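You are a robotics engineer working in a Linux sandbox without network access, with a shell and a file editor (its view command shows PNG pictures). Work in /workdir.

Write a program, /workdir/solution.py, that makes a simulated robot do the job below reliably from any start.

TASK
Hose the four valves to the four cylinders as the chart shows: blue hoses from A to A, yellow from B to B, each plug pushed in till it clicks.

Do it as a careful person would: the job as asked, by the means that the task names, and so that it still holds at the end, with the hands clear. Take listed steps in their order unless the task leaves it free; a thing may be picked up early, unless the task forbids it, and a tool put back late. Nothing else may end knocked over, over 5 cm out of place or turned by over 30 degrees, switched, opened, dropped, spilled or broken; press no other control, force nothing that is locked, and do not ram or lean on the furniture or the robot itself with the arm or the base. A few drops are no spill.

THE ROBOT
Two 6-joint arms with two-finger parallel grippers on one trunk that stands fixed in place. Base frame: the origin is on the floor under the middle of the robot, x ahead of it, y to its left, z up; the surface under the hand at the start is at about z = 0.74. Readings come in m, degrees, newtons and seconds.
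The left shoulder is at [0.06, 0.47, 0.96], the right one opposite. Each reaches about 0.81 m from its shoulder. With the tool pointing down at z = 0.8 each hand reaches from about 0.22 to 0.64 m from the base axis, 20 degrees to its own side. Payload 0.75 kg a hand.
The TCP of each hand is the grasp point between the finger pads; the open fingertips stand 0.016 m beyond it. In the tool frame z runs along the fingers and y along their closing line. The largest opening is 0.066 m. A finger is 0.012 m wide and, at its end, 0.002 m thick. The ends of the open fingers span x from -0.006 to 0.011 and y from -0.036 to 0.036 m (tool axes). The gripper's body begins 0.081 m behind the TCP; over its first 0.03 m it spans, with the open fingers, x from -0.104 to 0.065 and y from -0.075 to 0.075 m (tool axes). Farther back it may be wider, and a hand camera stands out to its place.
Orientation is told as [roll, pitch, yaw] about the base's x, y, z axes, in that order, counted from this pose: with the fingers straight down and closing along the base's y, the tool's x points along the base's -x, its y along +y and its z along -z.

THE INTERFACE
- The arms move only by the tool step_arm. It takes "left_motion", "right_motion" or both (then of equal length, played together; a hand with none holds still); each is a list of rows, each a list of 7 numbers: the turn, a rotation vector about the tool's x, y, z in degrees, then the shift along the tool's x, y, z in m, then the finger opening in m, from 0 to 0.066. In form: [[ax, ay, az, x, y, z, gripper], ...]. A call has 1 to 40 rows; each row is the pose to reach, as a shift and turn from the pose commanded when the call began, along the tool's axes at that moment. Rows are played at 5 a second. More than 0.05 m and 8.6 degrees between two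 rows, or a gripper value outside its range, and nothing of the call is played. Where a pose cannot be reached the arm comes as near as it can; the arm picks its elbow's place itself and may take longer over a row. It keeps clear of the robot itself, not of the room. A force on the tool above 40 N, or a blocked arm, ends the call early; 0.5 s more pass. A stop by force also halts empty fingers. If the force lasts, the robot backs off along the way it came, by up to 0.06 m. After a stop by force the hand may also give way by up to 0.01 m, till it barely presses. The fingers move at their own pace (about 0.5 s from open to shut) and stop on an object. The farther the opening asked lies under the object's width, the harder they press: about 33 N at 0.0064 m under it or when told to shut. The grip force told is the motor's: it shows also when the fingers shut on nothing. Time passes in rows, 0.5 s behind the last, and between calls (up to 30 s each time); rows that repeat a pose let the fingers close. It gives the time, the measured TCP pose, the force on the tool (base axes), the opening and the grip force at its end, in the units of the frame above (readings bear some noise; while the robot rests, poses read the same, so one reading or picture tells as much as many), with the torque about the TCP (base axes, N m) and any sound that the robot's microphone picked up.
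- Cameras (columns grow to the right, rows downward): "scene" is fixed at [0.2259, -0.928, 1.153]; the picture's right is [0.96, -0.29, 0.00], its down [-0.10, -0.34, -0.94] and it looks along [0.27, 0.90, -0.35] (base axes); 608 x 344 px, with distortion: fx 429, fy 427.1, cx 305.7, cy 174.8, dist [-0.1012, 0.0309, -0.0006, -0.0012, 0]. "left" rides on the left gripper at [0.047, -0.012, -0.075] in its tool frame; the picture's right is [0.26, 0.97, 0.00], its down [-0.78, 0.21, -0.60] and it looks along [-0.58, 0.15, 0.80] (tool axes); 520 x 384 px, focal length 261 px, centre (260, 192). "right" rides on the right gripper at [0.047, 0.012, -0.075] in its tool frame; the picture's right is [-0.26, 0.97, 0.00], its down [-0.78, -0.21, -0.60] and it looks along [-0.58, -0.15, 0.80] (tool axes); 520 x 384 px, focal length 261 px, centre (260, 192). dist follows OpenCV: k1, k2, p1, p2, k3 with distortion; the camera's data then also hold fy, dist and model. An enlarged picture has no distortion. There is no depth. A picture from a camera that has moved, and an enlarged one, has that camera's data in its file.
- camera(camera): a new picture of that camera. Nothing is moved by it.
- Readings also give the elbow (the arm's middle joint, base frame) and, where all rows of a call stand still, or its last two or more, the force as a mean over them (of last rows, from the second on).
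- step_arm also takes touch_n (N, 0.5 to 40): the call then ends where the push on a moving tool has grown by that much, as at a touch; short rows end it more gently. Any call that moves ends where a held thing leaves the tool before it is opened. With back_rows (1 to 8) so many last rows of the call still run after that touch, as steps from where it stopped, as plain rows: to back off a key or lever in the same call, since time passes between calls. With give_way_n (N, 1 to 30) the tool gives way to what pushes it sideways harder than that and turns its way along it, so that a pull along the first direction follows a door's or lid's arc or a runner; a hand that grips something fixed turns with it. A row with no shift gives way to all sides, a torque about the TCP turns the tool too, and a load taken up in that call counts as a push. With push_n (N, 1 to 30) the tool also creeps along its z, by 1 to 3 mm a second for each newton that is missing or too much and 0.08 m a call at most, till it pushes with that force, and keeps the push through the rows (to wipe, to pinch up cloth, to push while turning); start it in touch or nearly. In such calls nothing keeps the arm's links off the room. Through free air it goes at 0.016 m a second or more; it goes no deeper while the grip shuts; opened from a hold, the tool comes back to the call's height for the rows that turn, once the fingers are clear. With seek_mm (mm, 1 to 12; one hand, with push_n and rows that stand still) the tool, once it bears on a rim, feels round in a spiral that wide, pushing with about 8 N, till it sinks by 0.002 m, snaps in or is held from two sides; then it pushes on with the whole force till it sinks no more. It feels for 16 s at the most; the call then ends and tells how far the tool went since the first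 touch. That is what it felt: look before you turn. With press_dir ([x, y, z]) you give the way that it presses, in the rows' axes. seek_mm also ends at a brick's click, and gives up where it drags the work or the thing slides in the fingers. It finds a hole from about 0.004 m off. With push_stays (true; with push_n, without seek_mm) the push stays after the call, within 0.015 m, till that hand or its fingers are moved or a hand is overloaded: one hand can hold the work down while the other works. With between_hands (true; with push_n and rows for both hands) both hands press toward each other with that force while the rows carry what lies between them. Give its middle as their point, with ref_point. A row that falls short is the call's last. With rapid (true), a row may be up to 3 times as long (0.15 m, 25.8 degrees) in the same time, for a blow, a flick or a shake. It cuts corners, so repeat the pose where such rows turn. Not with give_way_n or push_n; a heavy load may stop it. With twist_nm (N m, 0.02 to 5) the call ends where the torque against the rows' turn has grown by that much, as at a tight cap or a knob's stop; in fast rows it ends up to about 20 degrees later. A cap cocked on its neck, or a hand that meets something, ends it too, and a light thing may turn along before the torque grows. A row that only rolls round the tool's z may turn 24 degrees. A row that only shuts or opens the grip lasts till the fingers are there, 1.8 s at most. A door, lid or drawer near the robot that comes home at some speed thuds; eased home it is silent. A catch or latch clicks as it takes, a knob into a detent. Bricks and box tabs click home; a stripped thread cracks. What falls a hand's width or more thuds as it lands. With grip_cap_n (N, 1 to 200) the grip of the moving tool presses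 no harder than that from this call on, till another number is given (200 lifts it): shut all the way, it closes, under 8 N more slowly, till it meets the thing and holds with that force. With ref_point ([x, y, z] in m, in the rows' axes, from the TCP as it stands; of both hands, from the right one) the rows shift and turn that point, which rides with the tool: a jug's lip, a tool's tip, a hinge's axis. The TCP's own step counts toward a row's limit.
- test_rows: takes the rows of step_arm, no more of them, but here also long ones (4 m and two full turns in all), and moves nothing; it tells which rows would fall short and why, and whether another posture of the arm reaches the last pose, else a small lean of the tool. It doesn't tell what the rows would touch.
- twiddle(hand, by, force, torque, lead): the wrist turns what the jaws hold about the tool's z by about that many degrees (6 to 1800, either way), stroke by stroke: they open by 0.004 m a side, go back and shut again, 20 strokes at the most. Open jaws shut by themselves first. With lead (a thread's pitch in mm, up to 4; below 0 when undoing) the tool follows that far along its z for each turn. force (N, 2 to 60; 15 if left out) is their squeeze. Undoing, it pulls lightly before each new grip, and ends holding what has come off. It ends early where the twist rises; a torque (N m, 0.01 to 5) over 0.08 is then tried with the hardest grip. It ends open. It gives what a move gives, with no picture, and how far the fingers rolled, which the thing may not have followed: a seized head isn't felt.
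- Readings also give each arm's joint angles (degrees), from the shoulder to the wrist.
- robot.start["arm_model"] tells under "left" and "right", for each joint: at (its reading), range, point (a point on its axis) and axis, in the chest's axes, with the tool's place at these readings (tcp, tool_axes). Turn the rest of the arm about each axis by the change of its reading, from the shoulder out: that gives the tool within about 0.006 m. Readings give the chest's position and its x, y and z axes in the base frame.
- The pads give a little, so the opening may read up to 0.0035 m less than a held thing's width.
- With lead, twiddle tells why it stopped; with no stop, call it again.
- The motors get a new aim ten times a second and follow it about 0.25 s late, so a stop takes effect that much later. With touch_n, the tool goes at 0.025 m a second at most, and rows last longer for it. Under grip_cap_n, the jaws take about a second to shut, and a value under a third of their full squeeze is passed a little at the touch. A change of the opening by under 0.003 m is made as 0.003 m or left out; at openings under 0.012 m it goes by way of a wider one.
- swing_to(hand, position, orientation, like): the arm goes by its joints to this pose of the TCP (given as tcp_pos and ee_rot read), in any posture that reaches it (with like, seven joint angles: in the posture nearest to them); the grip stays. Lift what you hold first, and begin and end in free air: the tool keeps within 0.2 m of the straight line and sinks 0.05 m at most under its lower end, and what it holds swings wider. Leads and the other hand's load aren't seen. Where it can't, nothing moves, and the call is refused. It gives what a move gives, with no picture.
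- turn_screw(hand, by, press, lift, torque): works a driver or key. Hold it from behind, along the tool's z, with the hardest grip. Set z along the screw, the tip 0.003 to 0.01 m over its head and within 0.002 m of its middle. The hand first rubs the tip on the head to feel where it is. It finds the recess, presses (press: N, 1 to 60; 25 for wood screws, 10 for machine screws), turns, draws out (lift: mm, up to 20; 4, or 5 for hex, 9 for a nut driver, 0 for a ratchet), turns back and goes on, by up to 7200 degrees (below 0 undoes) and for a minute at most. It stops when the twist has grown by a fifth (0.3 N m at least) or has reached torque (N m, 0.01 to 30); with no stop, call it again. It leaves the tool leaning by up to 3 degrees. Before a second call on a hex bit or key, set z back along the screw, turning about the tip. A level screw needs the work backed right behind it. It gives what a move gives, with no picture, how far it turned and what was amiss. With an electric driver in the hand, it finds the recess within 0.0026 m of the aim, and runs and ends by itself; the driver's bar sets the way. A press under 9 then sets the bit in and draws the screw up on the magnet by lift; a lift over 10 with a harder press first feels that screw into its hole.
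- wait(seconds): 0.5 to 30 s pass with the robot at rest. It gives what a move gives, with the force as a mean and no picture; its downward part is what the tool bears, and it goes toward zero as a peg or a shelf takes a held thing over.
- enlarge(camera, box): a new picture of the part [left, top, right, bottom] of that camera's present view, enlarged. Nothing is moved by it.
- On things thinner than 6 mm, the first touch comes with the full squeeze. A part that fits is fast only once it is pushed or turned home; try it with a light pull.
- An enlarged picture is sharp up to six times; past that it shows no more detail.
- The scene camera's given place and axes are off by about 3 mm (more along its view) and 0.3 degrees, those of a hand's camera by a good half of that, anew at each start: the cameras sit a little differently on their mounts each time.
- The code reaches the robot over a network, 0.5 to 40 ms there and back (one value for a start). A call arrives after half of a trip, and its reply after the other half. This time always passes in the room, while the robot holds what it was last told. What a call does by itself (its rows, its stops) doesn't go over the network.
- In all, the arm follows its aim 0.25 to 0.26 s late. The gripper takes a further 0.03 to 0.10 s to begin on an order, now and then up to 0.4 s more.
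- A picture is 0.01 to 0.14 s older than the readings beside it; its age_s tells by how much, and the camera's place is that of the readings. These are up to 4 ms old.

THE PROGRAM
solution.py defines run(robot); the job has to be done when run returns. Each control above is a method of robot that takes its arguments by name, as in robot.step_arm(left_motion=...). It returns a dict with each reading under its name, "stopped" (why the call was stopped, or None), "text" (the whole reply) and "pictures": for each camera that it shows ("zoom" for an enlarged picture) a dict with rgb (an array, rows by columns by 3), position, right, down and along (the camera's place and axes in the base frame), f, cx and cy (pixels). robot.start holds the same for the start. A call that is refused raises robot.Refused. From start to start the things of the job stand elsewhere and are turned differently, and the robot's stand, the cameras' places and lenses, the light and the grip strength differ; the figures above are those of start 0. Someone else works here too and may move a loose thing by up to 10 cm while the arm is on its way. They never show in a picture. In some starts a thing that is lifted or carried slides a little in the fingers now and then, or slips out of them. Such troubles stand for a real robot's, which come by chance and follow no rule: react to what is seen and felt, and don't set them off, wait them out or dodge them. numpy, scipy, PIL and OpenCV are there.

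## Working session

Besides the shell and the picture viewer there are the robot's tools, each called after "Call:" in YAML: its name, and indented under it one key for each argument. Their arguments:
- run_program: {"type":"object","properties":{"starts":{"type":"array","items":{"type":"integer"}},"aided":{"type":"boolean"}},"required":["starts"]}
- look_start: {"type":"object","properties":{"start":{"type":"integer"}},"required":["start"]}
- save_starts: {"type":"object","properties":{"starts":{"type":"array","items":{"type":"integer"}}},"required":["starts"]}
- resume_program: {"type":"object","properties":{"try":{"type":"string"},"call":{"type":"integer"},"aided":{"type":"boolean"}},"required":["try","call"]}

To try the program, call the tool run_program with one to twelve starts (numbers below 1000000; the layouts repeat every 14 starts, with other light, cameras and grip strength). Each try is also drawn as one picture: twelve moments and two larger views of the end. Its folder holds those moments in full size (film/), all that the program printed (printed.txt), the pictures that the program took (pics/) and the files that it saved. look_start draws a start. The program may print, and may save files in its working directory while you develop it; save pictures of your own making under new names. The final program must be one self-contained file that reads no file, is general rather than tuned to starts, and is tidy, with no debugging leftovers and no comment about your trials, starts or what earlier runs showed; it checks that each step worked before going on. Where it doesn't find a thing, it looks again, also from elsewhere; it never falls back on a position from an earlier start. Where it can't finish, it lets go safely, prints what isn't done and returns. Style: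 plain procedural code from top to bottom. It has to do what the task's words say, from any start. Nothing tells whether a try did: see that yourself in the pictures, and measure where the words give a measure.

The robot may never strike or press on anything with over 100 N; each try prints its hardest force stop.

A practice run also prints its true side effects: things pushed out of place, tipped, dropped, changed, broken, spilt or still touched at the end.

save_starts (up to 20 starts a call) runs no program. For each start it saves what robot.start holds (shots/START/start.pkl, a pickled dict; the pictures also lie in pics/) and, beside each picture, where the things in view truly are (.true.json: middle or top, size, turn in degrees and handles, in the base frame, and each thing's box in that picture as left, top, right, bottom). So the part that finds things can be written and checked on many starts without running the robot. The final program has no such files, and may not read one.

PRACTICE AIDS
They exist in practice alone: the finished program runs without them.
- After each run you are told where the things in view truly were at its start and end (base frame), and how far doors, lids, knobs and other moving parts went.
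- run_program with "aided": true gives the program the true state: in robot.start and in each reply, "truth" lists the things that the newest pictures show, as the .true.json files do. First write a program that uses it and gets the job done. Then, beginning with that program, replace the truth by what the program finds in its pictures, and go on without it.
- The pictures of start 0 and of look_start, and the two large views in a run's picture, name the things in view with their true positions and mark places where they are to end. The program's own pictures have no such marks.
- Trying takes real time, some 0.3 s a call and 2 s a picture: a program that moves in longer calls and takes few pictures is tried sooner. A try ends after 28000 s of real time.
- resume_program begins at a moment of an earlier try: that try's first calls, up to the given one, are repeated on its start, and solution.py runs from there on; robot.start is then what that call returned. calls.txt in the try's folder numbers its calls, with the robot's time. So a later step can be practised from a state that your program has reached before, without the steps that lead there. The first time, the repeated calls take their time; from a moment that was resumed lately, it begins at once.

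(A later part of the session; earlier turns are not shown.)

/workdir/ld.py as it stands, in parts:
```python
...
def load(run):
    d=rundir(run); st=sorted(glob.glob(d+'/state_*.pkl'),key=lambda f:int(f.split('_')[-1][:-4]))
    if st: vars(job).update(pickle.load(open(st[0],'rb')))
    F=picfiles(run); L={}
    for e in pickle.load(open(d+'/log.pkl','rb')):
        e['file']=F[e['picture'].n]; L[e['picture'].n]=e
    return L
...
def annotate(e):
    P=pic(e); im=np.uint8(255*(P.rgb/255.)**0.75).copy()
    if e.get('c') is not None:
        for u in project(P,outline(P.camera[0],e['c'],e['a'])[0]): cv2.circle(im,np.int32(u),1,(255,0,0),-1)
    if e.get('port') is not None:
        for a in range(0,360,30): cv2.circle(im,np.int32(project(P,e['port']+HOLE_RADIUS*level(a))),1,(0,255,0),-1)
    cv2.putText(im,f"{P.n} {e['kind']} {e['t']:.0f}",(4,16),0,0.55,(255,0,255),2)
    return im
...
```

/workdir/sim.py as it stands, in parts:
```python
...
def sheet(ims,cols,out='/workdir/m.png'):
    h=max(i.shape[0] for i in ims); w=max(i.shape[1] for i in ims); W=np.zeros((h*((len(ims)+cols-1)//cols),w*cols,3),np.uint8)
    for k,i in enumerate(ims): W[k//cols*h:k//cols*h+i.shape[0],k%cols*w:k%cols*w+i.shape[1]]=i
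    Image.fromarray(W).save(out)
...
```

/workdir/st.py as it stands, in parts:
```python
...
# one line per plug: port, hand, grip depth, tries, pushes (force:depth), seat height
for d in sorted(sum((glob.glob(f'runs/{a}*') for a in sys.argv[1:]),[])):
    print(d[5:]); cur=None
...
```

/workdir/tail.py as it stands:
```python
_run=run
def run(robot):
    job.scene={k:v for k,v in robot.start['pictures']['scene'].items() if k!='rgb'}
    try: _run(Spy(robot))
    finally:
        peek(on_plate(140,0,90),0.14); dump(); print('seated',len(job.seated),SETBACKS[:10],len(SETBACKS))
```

Call:
run_program:
  starts: [70,71,72,73,74,75,76,77,78,79,82,83]

```text
start 70: the program ran to its end; ended at 781 s after 481 calls; force stops 0; side effects: none; picture: runs/029_start70/film.png
truly, at the start (base frame, m): blue air hose middle [0.386, 0.311, 0.743]; blue hose plug middle [0.362, 0.211, 0.746], turned 5.0 degrees; blue hose plug middle [0.406, 0.211, 0.746], turned 13.0 degrees; blue air hose middle [0.473, 0.282, 0.743]; blue hose plug middle [0.441, 0.186, 0.746], turned 0.0 degrees; blue hose plug middle [0.484, 0.181, 0.746], turned 8.0 degrees; blue air hose middle [0.578, 0.277, 0.744]; blue hose plug middle [0.536, 0.183, 0.746], turned 169.0 degrees; blue hose plug middle [0.577, 0.176, 0.746], turned 167.0 degrees; blue air hose middle [0.631, 0.24, 0.744]; blue hose plug middle [0.62, 0.135, 0.746], turned 4.0 degrees; blue hose plug middle [0.66, 0.147, 0.746], turned 0.0 degrees; yellow air hose middle [0.381, -0.386, 0.743]; yellow hose plug middle [0.357, -0.287, 0.746], turned 5.0 degrees; yellow hose plug middle [0.401, -0.286, 0.746], turned 178.0 degrees; yellow air hose middle [0.477, -0.366, 0.743]
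truly, at the end (base frame, m): blue air hose middle [0.494, 0.052, 0.841]; blue hose plug middle [0.448, 0.022, 0.805], turned 48.0 degrees; blue hose plug middle [0.521, -0.01, 0.806], turned 127.0 degrees; blue air hose middle [0.503, -0.093, 0.815]; blue hose plug middle [0.448, -0.122, 0.805], turned 119.0 degrees; blue hose plug middle [0.522, -0.09, 0.806], turned 88.0 degrees; blue air hose middle [0.514, -0.097, 0.825]; blue hose plug middle [0.448, -0.074, 0.805], turned 134.0 degrees; blue hose plug middle [0.522, -0.17, 0.806], turned 82.0 degrees; blue air hose middle [0.501, 0.012, 0.868]; blue hose plug middle [0.448, -0.026, 0.805], turned 38.0 degrees; blue hose plug middle [0.522, 0.07, 0.806], turned 135.0 degrees; yellow air hose middle [0.518, -0.115, 0.84]; yellow hose plug middle [0.6, -0.09, 0.806], turned 78.0 degrees; yellow hose plug middle [0.402, -0.122, 0.805], turned 120.0 degrees; yellow air hose middle [0.512, -0.009, 0.837]
Done: all eight hoses are plugged in as the chart shows.
seated 16 [] 0

start 71: the program ran to its end; ended at 830 s after 512 calls; force stops 0; side effects: none; picture: runs/029_start71/film.png
truly, at the start (base frame, m): blue air hose middle [0.262, 0.3, 0.743]; blue hose plug middle [0.236, 0.202, 0.746], turned 4.0 degrees; blue hose plug middle [0.28, 0.199, 0.746], turned 11.0 degrees; blue air hose middle [0.372, 0.301, 0.745]; blue hose plug middle [0.346, 0.204, 0.746], turned 174.0 degrees; blue hose plug middle [0.382, 0.2, 0.746], turned 177.0 degrees; blue air hose middle [0.43, 0.268, 0.744]; blue hose plug middle [0.432, 0.171, 0.746], turned 16.0 degrees; blue hose plug middle [0.468, 0.172, 0.746], turned 13.0 degrees; blue air hose middle [0.525, 0.277, 0.743]; blue hose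 plug middle [0.545, 0.176, 0.746], turned 24.0 degrees; blue hose plug middle [0.584, 0.196, 0.746], turned 25.0 degrees; yellow air hose middle [0.269, -0.368, 0.743]; yellow hose plug middle [0.26, -0.267, 0.746], turned -3.0 degrees; yellow hose plug middle [0.304, -0.272, 0.746], turned 170.0 degrees; yellow air hose middle [0.348, -0.391, 0.743]
truly, at the end (base frame, m): blue air hose middle [0.361, -0.066, 0.856]; blue hose plug middle [0.348, -0.122, 0.805], turned 95.0 degrees; blue hose plug middle [0.422, -0.09, 0.806], turned 152.0 degrees; blue air hose middle [0.421, -0.094, 0.816]; blue hose plug middle [0.347, -0.074, 0.805], turned 133.0 degrees; blue hose plug middle [0.422, -0.17, 0.807], turned 36.0 degrees; blue air hose middle [0.364, 0.036, 0.814]; blue hose plug middle [0.348, -0.026, 0.805], turned 124.0 degrees; blue hose plug middle [0.422, 0.07, 0.806], turned 104.0 degrees; blue air hose middle [0.411, 0.038, 0.826]; blue hose plug middle [0.348, 0.022, 0.805], turned 149.0 degrees; blue hose plug middle [0.422, -0.01, 0.806], turned 98.0 degrees; yellow air hose middle [0.414, 0.039, 0.818]; yellow hose plug middle [0.302, -0.026, 0.805], turned 140.0 degrees; yellow hose plug middle [0.5, 0.07, 0.806], turned 36.0 degrees; yellow air hose middle [0.411, -0.115, 0.836]
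Done: all eight hoses are plugged in as the chart shows.
seated 16 [(695, "the plug isn't where it was"), (712, "the plug isn't where it was")] 2

start 72: the program ran to its end; ended at 757 s after 488 calls; force stops 0; side effects: none; picture: runs/029_start72/film.png
truly, at the start (base frame, m): blue air hose middle [0.359, 0.317, 0.743]; blue hose plug middle [0.315, 0.225, 0.746], turned -6.0 degrees; blue hose plug middle [0.358, 0.215, 0.746], turned 1.0 degrees; blue air hose middle [0.433, 0.326, 0.743]; blue hose plug middle [0.401, 0.229, 0.746], turned 1.0 degrees; blue hose plug middle [0.445, 0.225, 0.746], turned 8.0 degrees; blue air hose middle [0.518, 0.316, 0.743]; blue hose plug middle [0.48, 0.221, 0.746], turned -3.0 degrees; blue hose plug middle [0.524, 0.214, 0.746], turned 5.0 degrees; blue air hose middle [0.621, 0.317, 0.743]; blue hose plug middle [0.583, 0.222, 0.746], turned -3.0 degrees; blue hose plug middle [0.626, 0.215, 0.746], turned 5.0 degrees; yellow air hose middle [0.346, -0.345, 0.743]; yellow hose plug middle [0.313, -0.249, 0.746], turned 10.0 degrees; yellow hose plug middle [0.357, -0.244, 0.746], turned -176.0 degrees; yellow air hose middle [0.425, -0.332, 0.743]
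truly, at the end (base frame, m): blue air hose middle [0.47, -0.05, 0.82]; blue hose plug middle [0.398, -0.024, 0.805], turned 100.0 degrees; blue hose plug middle [0.472, -0.12, 0.806], turned 36.0 degrees; blue air hose middle [0.447, -0.084, 0.821]; blue hose plug middle [0.472, -0.04, 0.806], turned 111.0 degrees; blue hose plug middle [0.398, -0.072, 0.806], turned 89.0 degrees; blue air hose middle [0.462, 0.081, 0.863]; blue hose plug middle [0.472, 0.04, 0.806], turned 155.0 degrees; blue hose plug middle [0.398, 0.072, 0.805], turned 49.0 degrees; blue air hose middle [0.481, 0.055, 0.84]; blue hose plug middle [0.472, 0.12, 0.806], turned 157.0 degrees; blue hose plug middle [0.398, 0.024, 0.805], turned 38.0 degrees; yellow air hose middle [0.471, -0.038, 0.835]; yellow hose plug middle [0.352, -0.024, 0.805], turned 125.0 degrees; yellow hose plug middle [0.55, -0.12, 0.806], turned 67.0 degrees; yellow air hose middle [0.463, 0.035, 0.832]
Done: all eight hoses are plugged in as the chart shows.
seated 16 [] 0

start 73: the program ran to its end; ended at 803 s after 490 calls; force stops 0; side effects: none; picture: runs/029_start73/film.png
truly, at the start (base frame, m): blue air hose middle [0.31, 0.26, 0.744]; blue hose plug middle [0.327, 0.159, 0.746], turned -159.0 degrees; blue hose plug middle [0.374, 0.179, 0.747], turned -77.0 degrees; blue air hose middle [0.376, 0.206, 0.744]; blue hose plug middle [0.349, 0.1, 0.746], turned 175.0 degrees; blue hose plug middle [0.393, 0.113, 0.746], turned -5.0 degrees; blue air hose middle [0.436, 0.227, 0.744]; blue hose plug middle [0.459, 0.137, 0.747], turned 4.0 degrees; blue hose plug middle [0.501, 0.139, 0.746], turned 28.0 degrees; blue air hose middle [0.594, 0.244, 0.743]; blue hose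 plug middle [0.584, 0.142, 0.746], turned 14.0 degrees; blue hose plug middle [0.628, 0.148, 0.746], turned 22.0 degrees; yellow air hose middle [0.268, -0.458, 0.743]; yellow hose plug middle [0.281, -0.353, 0.746], turned -18.0 degrees; yellow hose plug middle [0.321, -0.375, 0.747], turned -18.0 degrees; yellow air hose middle [0.348, -0.405, 0.744]
truly, at the end (base frame, m): blue air hose middle [0.413, -0.011, 0.869]; blue hose plug middle [0.398, -0.076, 0.805], turned 40.0 degrees; blue hose plug middle [0.472, 0.02, 0.806], turned 166.0 degrees; blue air hose middle [0.454, -0.055, 0.8]; blue hose plug middle [0.472, -0.06, 0.806], turned 141.0 degrees; blue hose plug middle [0.398, -0.028, 0.805], turned 51.0 degrees; blue air hose middle [0.466, -0.196, 0.818]; blue hose plug middle [0.398, -0.172, 0.805], turned 146.0 degrees; blue hose plug middle [0.472, -0.14, 0.806], turned -12.0 degrees; blue air hose middle [0.473, -0.138, 0.858]; blue hose plug middle [0.472, -0.22, 0.806], turned 20.0 degrees; blue hose plug middle [0.398, -0.124, 0.805], turned 152.0 degrees; yellow air hose middle [0.476, -0.145, 0.851]; yellow hose plug middle [0.55, -0.22, 0.806], turned -136.0 degrees; yellow hose plug middle [0.352, -0.124, 0.805], turned -64.0 degrees; yellow air hose middle [0.471, -0.171, 0.841]
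Done: all eight hoses are plugged in as the chart shows.
seated 16 [(363, "the fingers don't get down t")] 1

start 74: the program ran to its end; ended at 804 s after 508 calls; force stops 0; side effects: none; picture: runs/029_start74/film.png
truly, at the start (base frame, m): blue air hose middle [0.256, 0.253, 0.743]; blue hose plug middle [0.307, 0.165, 0.746], turned 31.0 degrees; blue air hose middle [0.358, 0.231, 0.743]; blue hose plug middle [0.342, 0.13, 0.746], turned 10.0 degrees; blue hose plug middle [0.386, 0.133, 0.746], turned 18.0 degrees; blue air hose middle [0.441, 0.239, 0.743]; blue hose plug middle [0.42, 0.139, 0.746], turned 7.0 degrees; blue hose plug middle [0.464, 0.14, 0.746], turned 15.0 degrees; blue air hose middle [0.619, 0.188, 0.743]; blue hose plug middle [0.578, 0.094, 0.746], turned -5.0 degrees; blue hose plug middle [0.621, 0.086, 0.746], turned 3.0 degrees; yellow air hose middle [0.319, -0.477, 0.743]; yellow hose plug middle [0.319, -0.375, 0.746], turned -10.0 degrees; yellow hose plug middle [0.365, -0.384, 0.746], turned 162.0 degrees; yellow air hose middle [0.376, -0.413, 0.744]; yellow hose plug middle [0.351, -0.316, 0.746], turned -180.0 degrees
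truly, at the end (base frame, m): blue air hose middle [0.352, -0.017, 0.819]; blue hose plug middle [0.348, -0.028, 0.805], turned 102.0 degrees; blue hose plug middle [0.422, -0.06, 0.806], turned 145.0 degrees; blue air hose middle [0.389, -0.151, 0.807]; blue hose plug middle [0.348, -0.172, 0.805], turned 80.0 degrees; blue hose plug middle [0.422, -0.14, 0.806], turned 94.0 degrees; blue air hose middle [0.422, -0.146, 0.829]; blue hose plug middle [0.348, -0.124, 0.805], turned 130.0 degrees; blue hose plug middle [0.422, -0.22, 0.806], turned 35.0 degrees; blue air hose middle [0.411, -0.051, 0.813]; blue hose plug middle [0.422, 0.019, 0.806], turned 124.0 degrees; blue hose plug middle [0.348, -0.076, 0.805], turned 16.0 degrees; yellow air hose middle [0.413, -0.184, 0.836]; yellow hose plug middle [0.5, -0.14, 0.806], turned 81.0 degrees; yellow hose plug middle [0.302, -0.172, 0.805], turned 113.0 degrees; yellow air hose middle [0.412, -0.166, 0.832]
Done: all eight hoses are plugged in as the chart shows.
seated 16 [] 0

start 75: the program ran to its end; ended at 869 s after 534 calls; force stops 0; side effects: none; picture: runs/029_start75/film.png
truly, at the start (base frame, m): blue air hose middle [0.41, 0.31, 0.743]; blue hose plug middle [0.343, 0.233, 0.746], turned -20.0 degrees; blue hose plug middle [0.382, 0.212, 0.746], turned -18.0 degrees; blue air hose middle [0.491, 0.363, 0.745]; blue hose plug middle [0.444, 0.262, 0.746], turned 164.0 degrees; blue hose plug middle [0.489, 0.274, 0.746], turned 159.0 degrees; blue air hose middle [0.555, 0.33, 0.744]; blue hose plug middle [0.536, 0.237, 0.746], turned 4.0 degrees; blue hose plug middle [0.58, 0.224, 0.746], turned 4.0 degrees; blue air hose middle [0.705, 0.319, 0.743]; blue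 hose plug middle [0.658, 0.229, 0.746], turned -9.0 degrees; blue hose plug middle [0.7, 0.217, 0.746], turned -1.0 degrees; yellow air hose middle [0.401, -0.337, 0.744]; yellow hose plug middle [0.342, -0.249, 0.746], turned 23.0 degrees; yellow hose plug middle [0.384, -0.242, 0.746], turned 24.0 degrees; yellow air hose middle [0.458, -0.308, 0.745]
truly, at the end (base frame, m): blue air hose middle [0.513, 0.089, 0.82]; blue hose plug middle [0.448, 0.072, 0.805], turned 112.0 degrees; blue hose plug middle [0.522, 0.04, 0.806], turned 42.0 degrees; blue air hose middle [0.514, -0.048, 0.817]; blue hose plug middle [0.448, -0.024, 0.805], turned 94.0 degrees; blue hose plug middle [0.522, -0.12, 0.806], turned 32.0 degrees; blue air hose middle [0.521, -0.064, 0.817]; blue hose plug middle [0.522, -0.04, 0.806], turned 150.0 degrees; blue hose plug middle [0.448, -0.072, 0.805], turned 80.0 degrees; blue air hose middle [0.521, 0.054, 0.822]; blue hose plug middle [0.522, 0.12, 0.806], turned 141.0 degrees; blue hose plug middle [0.448, 0.024, 0.805], turned -3.0 degrees; yellow air hose middle [0.508, 0.1, 0.863]; yellow hose plug middle [0.6, 0.04, 0.806], turned 135.0 degrees; yellow hose plug middle [0.402, 0.072, 0.805], turned 44.0 degrees; yellow air hose middle [0.513, 0.048, 0.846]
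Done: all eight hoses are plugged in as the chart shows.
seated 16 [(731, "the fingers don't get down t"), (754, "the fingers don't get down t")] 2

start 76: the program ran to its end; ended at 1017 s after 659 calls; force stops 1, the hardest at 40 N; side effects: none; picture: runs/029_start76/film.png
truly, at the start (base frame, m): blue air hose middle [0.288, 0.324, 0.743]; blue hose plug middle [0.284, 0.222, 0.746], turned 25.0 degrees; blue hose plug middle [0.327, 0.23, 0.746], turned 24.0 degrees; blue air hose middle [0.45, 0.349, 0.744]; blue hose plug middle [0.389, 0.286, 0.746], turned 162.0 degrees; blue hose plug middle [0.434, 0.231, 0.746], turned 166.0 degrees; blue air hose middle [0.474, 0.344, 0.744]; blue hose plug middle [0.485, 0.242, 0.747], turned -29.0 degrees; blue hose plug middle [0.526, 0.258, 0.746], turned 18.0 degrees; blue air hose middle [0.651, 0.317, 0.743]; blue hose plug middle [0.624, 0.219, 0.746], turned 3.0 degrees; blue hose plug middle [0.668, 0.216, 0.746], turned 11.0 degrees; yellow air hose middle [0.382, -0.393, 0.744]; yellow hose plug middle [0.36, -0.291, 0.746], turned -1.0 degrees; yellow hose plug middle [0.398, -0.297, 0.747], turned -59.0 degrees; yellow air hose middle [0.402, -0.313, 0.743]
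truly, at the end (base frame, m): blue air hose middle [0.459, 0.093, 0.818]; blue hose plug middle [0.398, 0.072, 0.805], turned 155.0 degrees; blue hose plug middle [0.472, 0.04, 0.806], turned 88.0 degrees; blue air hose middle [0.454, -0.08, 0.821]; blue hose plug middle [0.472, -0.04, 0.806], turned 98.0 degrees; blue hose plug middle [0.398, -0.072, 0.805], turned 46.0 degrees; blue air hose middle [0.475, 0.073, 0.837]; blue hose plug middle [0.472, 0.12, 0.806], turned 161.0 degrees; blue hose plug middle [0.398, 0.024, 0.805], turned 50.0 degrees; blue air hose middle [0.471, -0.039, 0.829]; blue hose plug middle [0.398, -0.024, 0.805], turned -179.0 degrees; blue hose plug middle [0.472, -0.12, 0.806], turned 38.0 degrees; yellow air hose middle [0.464, 0.047, 0.843]; yellow hose plug middle [0.352, 0.024, 0.805], turned 38.0 degrees; yellow hose plug middle [0.55, 0.12, 0.806], turned 103.0 degrees; yellow air hose middle [0.463, 0.036, 0.832]
Done: all eight hoses are plugged in as the chart shows.
seated 16 [(211, 'the plug keeps out of the fi'), (237, 'the plug keeps out of the fi'), (512, "the plug doesn't go home; a "), (813, "the plug isn't where it was"), (831, "the fingers don't get down t"), (861, "the fingers don't get down t"), (957, ' the force on the tool passe')] 7

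start 77: the program ran to its end; ended at 776 s after 473 calls; force stops 0; side effects: none; picture: runs/029_start77/film.png
truly, at the start (base frame, m): blue air hose middle [0.239, 0.26, 0.743]; blue hose plug middle [0.235, 0.158, 0.746], turned 16.0 degrees; blue hose plug middle [0.278, 0.166, 0.746], turned 24.0 degrees; blue air hose middle [0.393, 0.31, 0.745]; blue hose plug middle [0.351, 0.214, 0.746], turned 169.0 degrees; blue hose plug middle [0.396, 0.212, 0.746], turned 165.0 degrees; blue air hose middle [0.457, 0.279, 0.744]; blue hose plug middle [0.439, 0.185, 0.746], turned 4.0 degrees; blue hose plug middle [0.482, 0.174, 0.746], turned 2.0 degrees; blue air hose middle [0.556, 0.262, 0.743]; blue hose plug middle [0.538, 0.162, 0.746], turned 9.0 degrees; blue hose plug middle [0.582, 0.164, 0.746], turned 17.0 degrees; yellow air hose middle [0.295, -0.376, 0.744]; yellow hose plug middle [0.266, -0.272, 0.746], turned 6.0 degrees; yellow hose plug middle [0.312, -0.281, 0.746], turned 5.0 degrees; yellow air hose middle [0.344, -0.363, 0.744]
truly, at the end (base frame, m): blue air hose middle [0.398, 0.063, 0.838]; blue hose plug middle [0.422, -0.01, 0.806], turned 44.0 degrees; blue hose plug middle [0.348, 0.022, 0.805], turned 115.0 degrees; blue air hose middle [0.409, -0.109, 0.808]; blue hose plug middle [0.422, -0.09, 0.806], turned 123.0 degrees; blue hose plug middle [0.348, -0.122, 0.805], turned 49.0 degrees; blue air hose middle [0.427, -0.098, 0.832]; blue hose plug middle [0.348, -0.074, 0.805], turned 145.0 degrees; blue hose plug middle [0.422, -0.17, 0.806], turned 37.0 degrees; blue air hose middle [0.407, -0.001, 0.816]; blue hose plug middle [0.422, 0.07, 0.806], turned 108.0 degrees; blue hose plug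 middle [0.348, -0.026, 0.805], turned 31.0 degrees; yellow air hose middle [0.406, -0.126, 0.835]; yellow hose plug middle [0.5, -0.17, 0.806], turned 71.0 degrees; yellow hose plug middle [0.302, -0.074, 0.805], turned 67.0 degrees; yellow air hose middle [0.425, 0.004, 0.84]
Done: all eight hoses are plugged in as the chart shows.
seated 16 [] 0

start 78: the program ran to its end; ended at 771 s after 485 calls; force stops 0; side effects: none; picture: runs/029_start78/film.png
truly, at the start (base frame, m): blue air hose middle [0.348, 0.274, 0.743]; blue hose plug middle [0.294, 0.188, 0.746], turned -13.0 degrees; blue hose plug middle [0.336, 0.173, 0.746], turned -5.0 degrees; blue air hose middle [0.433, 0.291, 0.743]; blue hose plug middle [0.396, 0.194, 0.746], turned 0.0 degrees; blue hose plug middle [0.439, 0.192, 0.746], turned -11.0 degrees; blue air hose middle [0.496, 0.287, 0.744]; blue hose plug middle [0.476, 0.196, 0.746], turned 2.0 degrees; blue hose plug middle [0.522, 0.18, 0.746], turned 7.0 degrees; blue air hose middle [0.573, 0.263, 0.743]; blue hose plug middle [0.591, 0.163, 0.746], turned 27.0 degrees; blue hose plug middle [0.631, 0.18, 0.746], turned 36.0 degrees; yellow air hose middle [0.328, -0.411, 0.743]; yellow hose plug middle [0.297, -0.313, 0.746], turned 10.0 degrees; yellow hose plug middle [0.341, -0.309, 0.746], turned -177.0 degrees; yellow air hose middle [0.408, -0.387, 0.743]
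truly, at the end (base frame, m): blue air hose middle [0.412, -0.066, 0.836]; blue hose plug middle [0.398, -0.122, 0.805], turned 91.0 degrees; blue hose plug middle [0.472, -0.09, 0.806], turned 111.0 degrees; blue air hose middle [0.451, 0.048, 0.836]; blue hose plug middle [0.472, -0.01, 0.806], turned 156.0 degrees; blue hose plug middle [0.398, 0.022, 0.805], turned 101.0 degrees; blue air hose middle [0.466, -0.095, 0.831]; blue hose plug middle [0.398, -0.074, 0.805], turned 144.0 degrees; blue hose plug middle [0.472, -0.17, 0.806], turned 73.0 degrees; blue air hose middle [0.467, 0.002, 0.824]; blue hose plug middle [0.472, 0.07, 0.806], turned 111.0 degrees; blue hose plug middle [0.398, -0.026, 0.805], turned 38.0 degrees; yellow air hose middle [0.47, -0.09, 0.863]; yellow hose plug middle [0.352, -0.074, 0.805], turned 125.0 degrees; yellow hose plug middle [0.55, -0.169, 0.806], turned 59.0 degrees; yellow air hose middle [0.447, -0.027, 0.847]
Done: all eight hoses are plugged in as the chart shows.
seated 16 [] 0

start 79: the program ran to its end; ended at 780 s after 498 calls; force stops 0; side effects: none; picture: runs/029_start79/film.png
truly, at the start (base frame, m): blue air hose middle [0.269, 0.352, 0.743]; blue hose plug middle [0.284, 0.251, 0.746], turned 10.0 degrees; blue air hose middle [0.404, 0.406, 0.744]; blue hose plug middle [0.344, 0.323, 0.746], turned 156.0 degrees; blue hose plug middle [0.383, 0.308, 0.746], turned 160.0 degrees; blue air hose middle [0.404, 0.389, 0.747]; blue hose plug middle [0.444, 0.296, 0.747], turned 23.0 degrees; blue hose plug middle [0.475, 0.318, 0.746], turned 32.0 degrees; blue air hose middle [0.587, 0.36, 0.743]; blue hose plug middle [0.575, 0.259, 0.746], turned 12.0 degrees; blue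 hose plug middle [0.619, 0.263, 0.746], turned 20.0 degrees; yellow air hose middle [0.282, -0.288, 0.744]; yellow hose plug middle [0.273, -0.19, 0.746], turned 18.0 degrees; yellow air hose middle [0.341, -0.272, 0.744]; yellow hose plug middle [0.322, -0.181, 0.746], turned 176.0 degrees; yellow hose plug middle [0.366, -0.165, 0.746], turned 175.0 degrees
truly, at the end (base frame, m): blue air hose middle [0.418, 0.117, 0.816]; blue hose plug middle [0.422, 0.17, 0.806], turned 153.0 degrees; blue hose plug middle [0.348, 0.074, 0.805], turned 55.0 degrees; blue air hose middle [0.35, -0.031, 0.815]; blue hose plug middle [0.422, -0.07, 0.806], turned 87.0 degrees; blue hose plug middle [0.348, 0.026, 0.805], turned 106.0 degrees; blue air hose middle [0.39, -0.016, 0.806]; blue hose plug middle [0.422, 0.01, 0.806], turned 83.0 degrees; blue hose plug middle [0.348, -0.022, 0.805], turned 102.0 degrees; blue air hose middle [0.414, 0.115, 0.822]; blue hose plug middle [0.348, 0.122, 0.805], turned 107.0 degrees; blue hose plug middle [0.423, 0.09, 0.806], turned 52.0 degrees; yellow air hose middle [0.414, 0.086, 0.822]; yellow hose plug middle [0.5, 0.09, 0.806], turned 35.0 degrees; yellow air hose middle [0.404, -0.038, 0.842]; yellow hose plug middle [0.302, -0.022, 0.805], turned 63.0 degrees
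Done: all eight hoses are plugged in as the chart shows.
seated 16 [] 0

start 82: the program ran to its end; ended at 895 s after 601 calls; force stops 0; side effects: none; picture: runs/029_start82/film.png
truly, at the start (base frame, m): blue air hose middle [0.305, 0.241, 0.74]; blue hose plug middle [0.336, 0.143, 0.746], turned -148.0 degrees; blue hose plug middle [0.374, 0.166, 0.746], turned -149.0 degrees; blue air hose middle [0.421, 0.237, 0.743]; blue hose plug middle [0.419, 0.135, 0.746], turned 18.0 degrees; blue hose plug middle [0.462, 0.144, 0.746], turned 26.0 degrees; blue air hose middle [0.523, 0.257, 0.743]; blue hose plug middle [0.53, 0.155, 0.746], turned 23.0 degrees; blue hose plug middle [0.572, 0.168, 0.746], turned 30.0 degrees; blue air hose middle [0.653, 0.206, 0.743]; blue hose plug middle [0.645, 0.104, 0.746], turned 14.0 degrees; blue hose plug middle [0.688, 0.11, 0.746], turned 22.0 degrees; yellow air hose middle [0.367, -0.401, 0.743]; yellow hose plug middle [0.338, -0.302, 0.746], turned 7.0 degrees; yellow hose plug middle [0.382, -0.3, 0.746], turned -179.0 degrees; yellow air hose middle [0.496, -0.414, 0.744]
truly, at the end (base frame, m): blue air hose middle [0.511, -0.125, 0.838]; blue hose plug middle [0.448, -0.172, 0.805], turned 98.0 degrees; blue hose plug middle [0.522, -0.14, 0.806], turned 17.0 degrees; blue air hose middle [0.52, -0.15, 0.829]; blue hose plug middle [0.448, -0.124, 0.805], turned 142.0 degrees; blue hose plug middle [0.522, -0.22, 0.806], turned 64.0 degrees; blue air hose middle [0.509, 0.001, 0.848]; blue hose plug middle [0.448, -0.076, 0.805], turned 150.0 degrees; blue hose plug middle [0.522, 0.02, 0.806], turned 39.0 degrees; blue air hose middle [0.518, -0.056, 0.83]; blue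 hose plug middle [0.522, -0.06, 0.806], turned 173.0 degrees; blue hose plug middle [0.448, -0.028, 0.805], turned 1.0 degrees; yellow air hose middle [0.514, -0.067, 0.839]; yellow hose plug middle [0.6, -0.06, 0.806], turned 68.0 degrees; yellow hose plug middle [0.402, -0.028, 0.805], turned 130.0 degrees; yellow air hose middle [0.514, -0.157, 0.825]
Done: all eight hoses are plugged in as the chart shows.
seated 16 [(114, 'the plug keeps out of the fi'), (140, 'the plug keeps out of the fi'), (644, 'the plug keeps out of the fi')] 3

start 83: the program ran to its end; ended at 763 s after 477 calls; force stops 0; side effects: none; picture: runs/029_start83/film.png
truly, at the start (base frame, m): blue air hose middle [0.292, 0.245, 0.743]; blue hose plug middle [0.282, 0.143, 0.746], turned 11.0 degrees; blue hose plug middle [0.326, 0.148, 0.746], turned 45.0 degrees; blue air hose middle [0.36, 0.281, 0.743]; blue hose plug middle [0.387, 0.183, 0.746], turned 35.0 degrees; blue hose plug middle [0.426, 0.203, 0.746], turned 75.0 degrees; blue air hose middle [0.472, 0.277, 0.743]; blue hose plug middle [0.469, 0.175, 0.746], turned 17.0 degrees; blue hose plug middle [0.512, 0.183, 0.746], turned 25.0 degrees; blue air hose middle [0.614, 0.278, 0.743]; blue hose plug middle [0.566, 0.188, 0.746], turned -9.0 degrees; blue hose plug middle [0.609, 0.176, 0.746], turned -1.0 degrees; yellow air hose middle [0.315, -0.348, 0.743]; yellow hose plug middle [0.297, -0.247, 0.746], turned 2.0 degrees; yellow hose plug middle [0.341, -0.249, 0.746], turned 175.0 degrees; yellow air hose middle [0.402, -0.361, 0.743]
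truly, at the end (base frame, m): blue air hose middle [0.464, -0.102, 0.82]; blue hose plug middle [0.398, -0.074, 0.805], turned 103.0 degrees; blue hose plug middle [0.472, -0.17, 0.806], turned 79.0 degrees; blue air hose middle [0.446, -0.134, 0.816]; blue hose plug middle [0.472, -0.09, 0.806], turned 117.0 degrees; blue hose plug middle [0.398, -0.122, 0.806], turned 81.0 degrees; blue air hose middle [0.454, 0.029, 0.813]; blue hose plug middle [0.398, -0.026, 0.805], turned 107.0 degrees; blue hose plug middle [0.472, 0.07, 0.806], turned 39.0 degrees; blue air hose middle [0.446, -0.017, 0.817]; blue hose plug middle [0.472, -0.01, 0.806], turned 108.0 degrees; blue hose plug middle [0.398, 0.022, 0.805], turned 41.0 degrees; yellow air hose middle [0.446, -0.032, 0.849]; yellow hose plug middle [0.352, 0.022, 0.805], turned 30.0 degrees; yellow hose plug middle [0.55, -0.01, 0.806], turned 137.0 degrees; yellow air hose middle [0.467, -0.121, 0.843]
Done: all eight hoses are plugged in as the chart shows.
seated 16 [] 0
```

```bash
cd /workdir
cp -r src src_029; grep -h "check\|chart\|GAP\|BRANCH" runs/029_start7[0-3]/dev.log | cut -c1-170; echo; grep "SETBACK\|TEXT\|IN RECOVER\|ILL\|lay out" runs/029_start{71,73,75,76,82}/dev.log | cut -c10-220
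```

```text
51 77.2 chart valve [0 1 2 3] [0.99 0.98 0.99 0.98] [0.15 0.1  0.12 0.21]
51 77.2 chart cylinder [1 0 3 2] [0.94 0.98 0.97 0.98] [0.45 0.51 0.31 0.54]
474 768.3 check left [1.0, 1.0, 1.0, 1.0, 1.0, 1.0, 0.69, 1.0, 1.0, 1.0, 0.02, 1.0, 1.0, 1.0, 1.0, 1.0]
476 771.1 check left [1.0, 1.0, 0.06, 1.0, 0.53, 1.0, 1.0, 1.0, 0.99, 1.0, 0.03, 1.0, 1.0, 1.0, 0.98, 1.0]
478 775.9 check left [1.0, 1.0, 1.0, 1.0, 0.27, 1.0, 0.7, 1.0, 1.0, 0.32, 1.0, 1.0, 1.0, 0.56, 1.0, 0.62]
51 74.4 chart valve [0 1 2 3] [0.96 0.97 0.96 0.97] [0.13 0.1  0.11 0.2 ]
51 74.4 chart cylinder [1 0 3 2] [0.94 0.97 0.95 0.97] [0.46 0.5  0.32 0.52]
507 823.2 check left [1.0, 1.0, 0.27, 1.0, 0.95, 1.0, 1.0, 1.0, 1.0, 1.0, 1.0, 0.85, 1.0, 1.0, 0.98, 1.0]
509 825.6 check left [0.78, 0.99, 0.57, 0.88, 1.0, 1.0, 0.99, 1.0, 0.61, 1.0, 0.97, 1.0, 1.0, 1.0, 0.99, 1.0]
51 73.3 chart valve [0 1 2 3] [0.99 0.99 0.98 0.98] [0.16 0.09 0.1  0.22]
51 73.3 chart cylinder [1 0 3 2] [0.97 0.97 0.93 0.97] [0.48 0.5  0.28 0.52]
485 754.2 check left [1.0, 1.0, 1.0, 1.0, 1.0, 1.0, 1.0, 1.0, 1.0, 1.0, 1.0, 1.0, 1.0, 1.0, 1.0, 1.0]
51 73.6 chart valve [0 1 2 3] [0.96 0.96 0.95 0.95] [0.14 0.1  0.08 0.19]
51 73.6 chart cylinder [1 0 3 2] [0.98 0.98 0.96 0.96] [0.49 0.5  0.3  0.5 ]
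483 790.8 check left [1.0, 1.0, 1.0, 1.0, 1.0, 1.0, 0.22, 1.0, 1.0, 1.0, 0.94, 1.0, 0.73, 1.0, 1.0, 1.0]
485 793.8 check left [0.99, 0.32, 1.0, 1.0, 1.0, 1.0, 0.22, 1.0, 0.77, 0.99, 1.0, 1.0, 0.39, 1.0, 1.0, 0.99]
487 798.6 check left [1.0, 1.0, 0.55, 1.0, 0.96, 1.0, 1.0, 1.0, 1.0, 0.07, 0.99, 0.98, 0.73, 0.99, 1.0, 0.59]

start71/dev.log:430 695.4 SETBACK the plug isn't where it was
start71/dev.log:438 712.4 SETBACK the plug isn't where it was
start71/dev.log:450 735.4 lay out [ 0.4924 -0.2808  0.754 ] 100.34367284317906
start73/dev.log:222 363.4 SETBACK the fingers don't get down to the plug
start75/dev.log:452 730.6 SETBACK the fingers don't get down to the plug
start75/dev.log:463 754.2 SETBACK the fingers don't get down to the plug
start75/dev.log:475 779.0 lay out [ 0.5494 -0.2236  0.7538] 58.70716538978568
start76/dev.log:142 211.4 SETBACK the plug keeps out of the fingers
start76/dev.log:167 237.0 SETBACK the plug keeps out of the fingers
start76/dev.log:354 511.6 SETBACK the plug doesn't go home; a hose may lie under it
start76/dev.log:542 812.7 SETBACK the plug isn't where it was
start76/dev.log:553 831.4 SETBACK the fingers don't get down to the plug
start76/dev.log:565 861.2 SETBACK the fingers don't get down to the plug
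start76/dev.log:577 887.0 lay out [ 0.5297 -0.2396  0.7553] -17.203858960760705
start76/dev.log:618 956.8 TEXT ['stopped in row 3 (left hand): the force on the tool passed its limit at 40 N (the readings are from after the stop); the commanded pose is now the measured one']
start76/dev.log:618 956.8 SETBACK stopped in row 3 (left hand): the force on the tool passed its limit at 40 N (the readings are from after the stop); the commanded pose is now the measured one
start82/dev.log:81 113.8 SETBACK the plug keeps out of the fingers
start82/dev.log:106 139.9 SETBACK the plug keeps out of the fingers
start82/dev.log:403 609.3 ILL HELD ['left'] [('slant 45', array([ 6.9,  0.3, -1.7]))]
start82/dev.log:435 644.2 SETBACK the plug keeps out of the fingers
```

View /workdir/runs/029_start76/film.png

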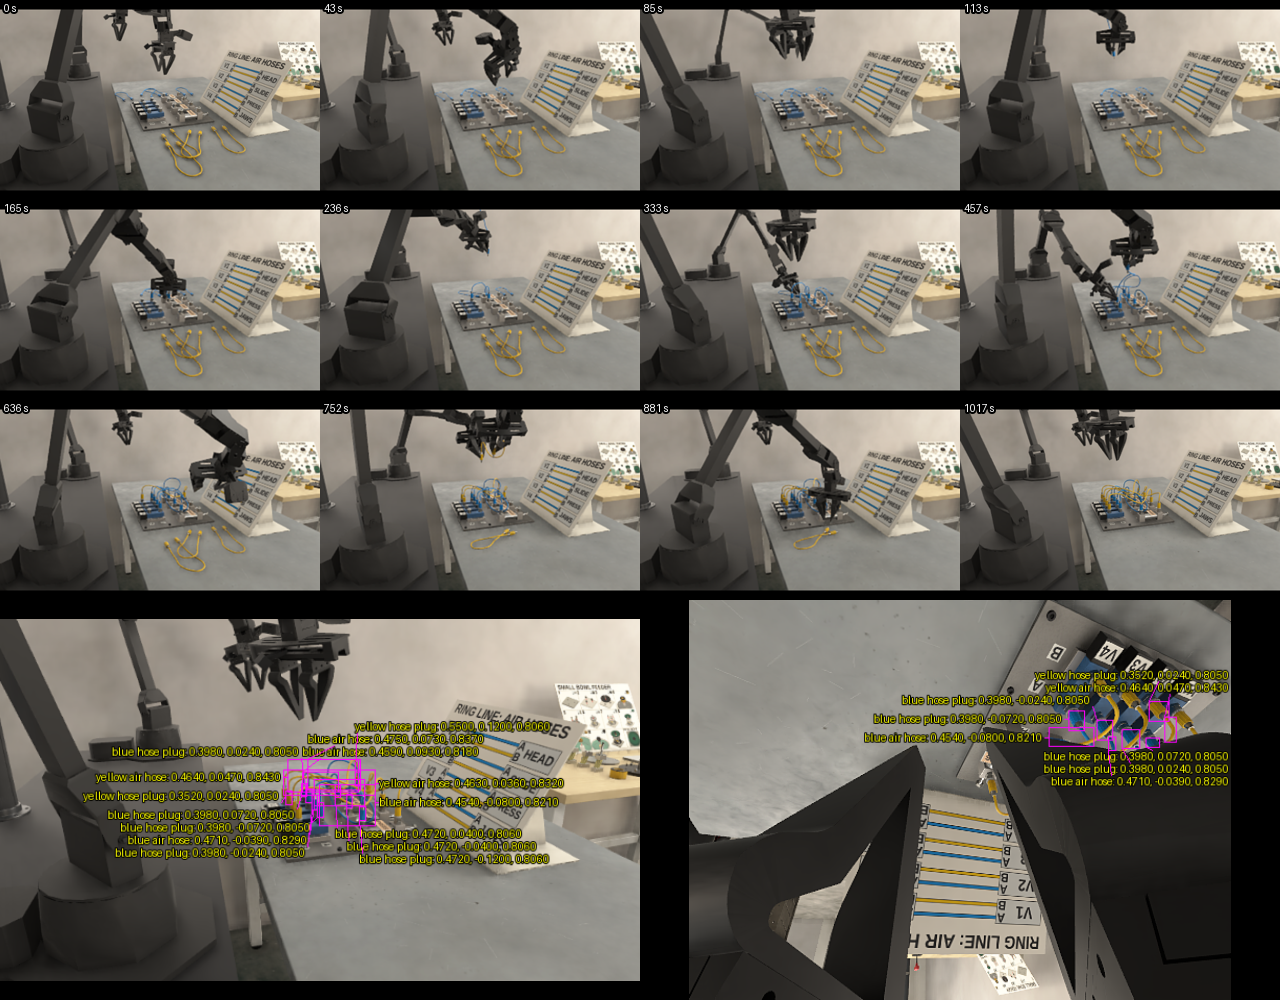

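```bash
cd /workdir && awk '$1>=536 && $1<=645' runs/029_start76/dev.log | cut -c1-175; cat ld.py
```

```text
538 802.3 HOSE (('left', ('cylinder', 2, 'B'), 48), ('right', ('valve', 3, 'B'), 48))
540 806.7   plug [ 0.409 -0.252  0.747] 5 0.46 0.38 -0.57
540 806.7   plug [ 0.442 -0.24   0.747] -140 0.55 0.62 0.76
540 806.7   plug [ 0.463 -0.218  0.747] 37 0.85 0.91 -1.0
540 806.7   plug [ 0.478 -0.236  0.747] 13 0.84 0.97 -1.0
542 812.7 pick right (1, 56, 0, 0) 0.48 0.36 [-1.   1.6 -0.3] [-0.801  -0.5986  0.0064]
542 812.7 SETBACK the plug isn't where it was
548 822.9   plug [ 0.427 -0.25   0.747] 4 0.47 0.46 -0.63
548 822.9   plug [ 0.442 -0.24   0.747] -140 0.55 0.63 0.79
548 822.9   plug [ 0.463 -0.218  0.747] 38 0.85 0.95 -1.0
548 822.9   plug [ 0.478 -0.236  0.747] 13 0.84 0.99 -1.0
550 826.9 pick right (1, 48, 10, 8) 0.91 0.85 [ 0.3  0.6 -0.1] [0.8027 0.596  0.0195]
552 830.1 at plug [-0.2  8.5  6.8]
553 831.4 SETBACK the fingers don't get down to the plug
559 845.3   plug [ 0.434 -0.248  0.747] -166 0.44 0.39 0.62
559 845.3   plug [ 0.446 -0.241  0.747] -133 0.56 0.54 0.95
559 845.3   plug [ 0.464 -0.216  0.747] 45 0.84 0.92 -1.0
559 845.3   plug [ 0.483 -0.234  0.747] 14 0.85 1.0 -1.0
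562 856.7 pick right (1, 48, 0, -8) 0.9 0.76 [-0.2  0.9 -0.7] [ 0.9709  0.2383 -0.0244]
564 859.9 at plug [ 4.1 -0.2  5.8]
565 861.2 SETBACK the fingers don't get down to the plug
571 874.9   plug [ 0.435 -0.244  0.747] -168 0.44 0.41 0.57
571 874.9   plug [ 0.449 -0.235  0.747] -132 0.51 0.56 0.87
571 874.9   plug [ 0.467 -0.209  0.747] 45 0.83 0.92 -1.0
571 874.9   plug [ 0.483 -0.234  0.747] 9 0.89 1.0 1.0
573 881.1 pick right (-1, 90, 0, 0) 0.88 0.86 [-0.2  0.8 -0.2] [0.7333 0.679  0.0344]
575 884.1 at plug [-0.2 -0.2  0.1]
576 885.4 closed right 0.0113 ('slant -92', array([-13.6,   0. ,   8.6]))
577 887.0 lay out [ 0.5297 -0.2396  0.7553] -17.203858960760705
583 897.2   plug [ 0.459 -0.225  0.747] -39 0.38 0.4 0.42
583 897.2   plug [ 0.487 -0.237  0.747] -37 0.43 0.51 0.01
583 897.2   plug [ 0.51  -0.261  0.747] -37 0.93 0.87 1.0
583 897.2   plug [ 0.526 -0.236  0.747] -6 0.9 0.96 1.0
585 905.9 pick right (1, 48, 0, 0) 0.91 0.84 [-0.3  0.7 -0.4] [ 0.798  -0.6021 -0.0235]
587 909.1 at plug [ 0.4 -0.7  0.8]
588 910.5 closed right 0.0113 ('slant 47', array([ 0.7,  0. , -0.8]))
593 926.5 held right 0.96 [-0.6  0.1  1.9] [ 0.2 -0.9 -0.3] 0.0113
594 926.5 upright left 0.94 0.91 [ 0.4193 -0.0129  0.9995] [0. 6.]
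596 927.8 upright left 0.88 0.84 [ 0.4187 -0.0226  0.9999] [ 2. -1.]
598 929.0 upright left 0.91 0.8 [ 0.4197 -0.0294  0.999 ] [-1.  5.]
600 930.2 upright left 0.97 0.81 [ 0.4199 -0.03    0.9987] [-0.  5.]
600 930.2 hangs [10. 20. -1.] [-5.  0.]
602 932.5 upright left 0.97 0.96 [ 0.4195 -0.0291  0.9999] [ 2. -1.]
602 932.5   off [29.1 -0.7 -3. ]
604 934.1 upright left 0.93 0.92 [ 0.4195 -0.0295  0.9999] [ 1. -1.]
604 934.1   off [ 0.2 -1.  -1.2]
605 935.5 closed left 0.0113 ('slant 42', array([2.1, 0. , 1. ]))
606 935.5 held left 0.89 [-0.   0.6 -0.2] [-0.8  0.8  0.7] 0.0113
607 942.2 plug_in left ('cylinder', 2, 'B') 5.619240112055821 -40 ('slant 41', array([2.3, 0.6, 0.8]))
611 948.1 held left 0.93 [-0.2 -0.3  0.2] [ 0.3 -0.6 -0.2] 0.0113
611 948.1 hole 1.0 [-0.1  0.3 -0.1]
614 951.9 try 0 [0.6 1.1 3.2] [ 0.  -0.4 -0. ] [-1.   0.2 -6. ] [-10.   1.  10.]
615 953.0 push 14 [-0.6  0.4 -7. ] [-5.  1. 18.] [-0.  -0.2 -0.1  0.1  0.6 -0. ] 
616 954.1 push 20 [-0.6  0.3 -7.3] [ 7. -1. 24.] [ 0.  -0.1 -0.2 -0.1  0.6  0.2] 
617 955.3 push 25 [ -1.3   0.4 -10.4] [-16.   2.  26.] [ 0.   0.2 -0.3 -0.2  0.7  0.3] 
618 956.8 TEXT ['stopped in row 3 (left hand): the force on the tool passed its limit at 40 N (the readings are from after the stop); the commanded pose is now the measured on
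618 956.8 SETBACK stopped in row 3 (left hand): the force on the tool passed its limit at 40 N (the readings are from after the stop); the commanded pose is now the measured o
626 966.2 held right 0.98 [-0.1 -0.8 -0.5] [ 0.7  1.2 -0.7] 0.0113
626 966.2 plug_in left ('cylinder', 2, 'B') 1.6508317618061155 -35 ('slant 0', array([0., 0., 0.]))
630 976.3 closed left 0.0109 ('slant 48', array([3. , 0. , 0.8]))
631 976.3 held left 0.77 [0.5 0.3 0.1] [-1.   0.5  1.1] 0.0109
632 978.3 push 14 [  0.6   0.9 -10.3] [-2.  1. 15.] [-0.1  0.1  0.2 -0.6 -0.5  0.5] snap
634 979.8 held left 0.71 [-0.1 -0.3 -0.1] [-1.  -0.2  1. ] 0.0109
634 979.8 SEAT ('cylinder', 2, 'B') snap [ 0.5  0.1 11.4] True
637 988.1 plug_in right ('valve', 3, 'B') 0.4773281230983766 75 ('slant 48', array([-0.9, -0.7, -0.3]))
641 994.2 held right 0.91 [-0.7  0.4 -0.3] [-1.  -0.2  1. ] 0.0113
641 994.2 hole 1.0 [0.7 0.1 1.1]
644 998.0 try 0 [0.6 0.7 3.7] [ 1.4  1.7 -0.2] [ 1.3  1.6 -0.4] [-5.  3. 12.]
from sim import *
import json,glob,sys,os
def rundir(r): return r if os.path.isdir(r) else 'runs/'+r
def picfiles(run):
    d=rundir(run); calls=[int(l.split()[0]) for l in open(d+'/calls.txt') if l.split()[-1] in ('camera','enlarge')]
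    files=[f for f in sorted(glob.glob(d+'/pics/*.png'),key=lambda f:int(os.path.basename(f).split('_')[0])) if not os.path.basename(f).startswith('000')]
    return dict(zip(calls[::-1],files[::-1]))
def load(run):
    d=rundir(run); st=sorted(glob.glob(d+'/state_*.pkl'),key=lambda f:int(f.split('_')[-1][:-4]))
    if st: vars(job).update(pickle.load(open(st[0],'rb')))
    F=picfiles(run); L={}
    for e in pickle.load(open(d+'/log.pkl','rb')):
        e['file']=F[e['picture'].n]; L[e['picture'].n]=e
    return L
def pic(e):
    e['picture'].rgb=np.array(Image.open(e['file']).convert('RGB')); return e['picture']
def annotate(e):
    P=pic(e); im=np.uint8(255*(P.rgb/255.)**0.75).copy()
    if e.get('c') is not None:
        for u in project(P,outline(P.camera[0],e['c'],e['a'])[0]): cv2.circle(im,np.int32(u),1,(255,0,0),-1)
    if e.get('port') is not None:
        for a in range(0,360,30): cv2.circle(im,np.int32(project(P,e['port']+HOLE_RADIUS*level(a))),1,(0,255,0),-1)
    cv2.putText(im,f"{P.n} {e['kind']} {e['t']:.0f}",(4,16),0,0.55,(255,0,255),2)
    return im
if __name__=='__main__':
    # python3 ld.py cols scale run:n,n,n run:kind ...
    ims=[]
    for a in sys.argv[3:]:
        run,ns=a.split(':'); L=load(run)
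        for n in ns.split(','):
            for e in ([L[int(n)]] if n.isdigit() else [e for e in L.values() if e['kind']==n]):
                im=annotate(e); cv2.putText(im,run[-7:],(4,36),0,0.5,(255,0,255),1)
                ims.append(cv2.resize(im,None,fx=float(sys.argv[2]),fy=float(sys.argv[2]),interpolation=cv2.INTER_AREA))
    sheet(ims,int(sys.argv[1]))
```

```bash
cd /workdir && ls runs/029_start70/pics | tail -8; ls runs/029_start70/pics | wc -l
```

```text
522_zoom.json
522_zoom.png
524_zoom.json
524_zoom.png
526_zoom.json
526_zoom.png
529_zoom.json
529_zoom.png
268
```

```bash
cd /workdir && cat > fin.py <<'E'
from ld import *
ims=[]
for d in sorted(sum((glob.glob(f'runs/{a}*') for a in sys.argv[1:]),[])):
    L=load(d); e=[e for e in L.values() if e['kind']=='check'][0]; im=annotate(e)[40:360,40:480].copy(); cv2.putText(im,d[-7:],(4,20),0,0.6,(255,0,255),2); ims.append(im)
sheet(ims,4)
E
python3 fin.py 029
```

```text
(no output)
```

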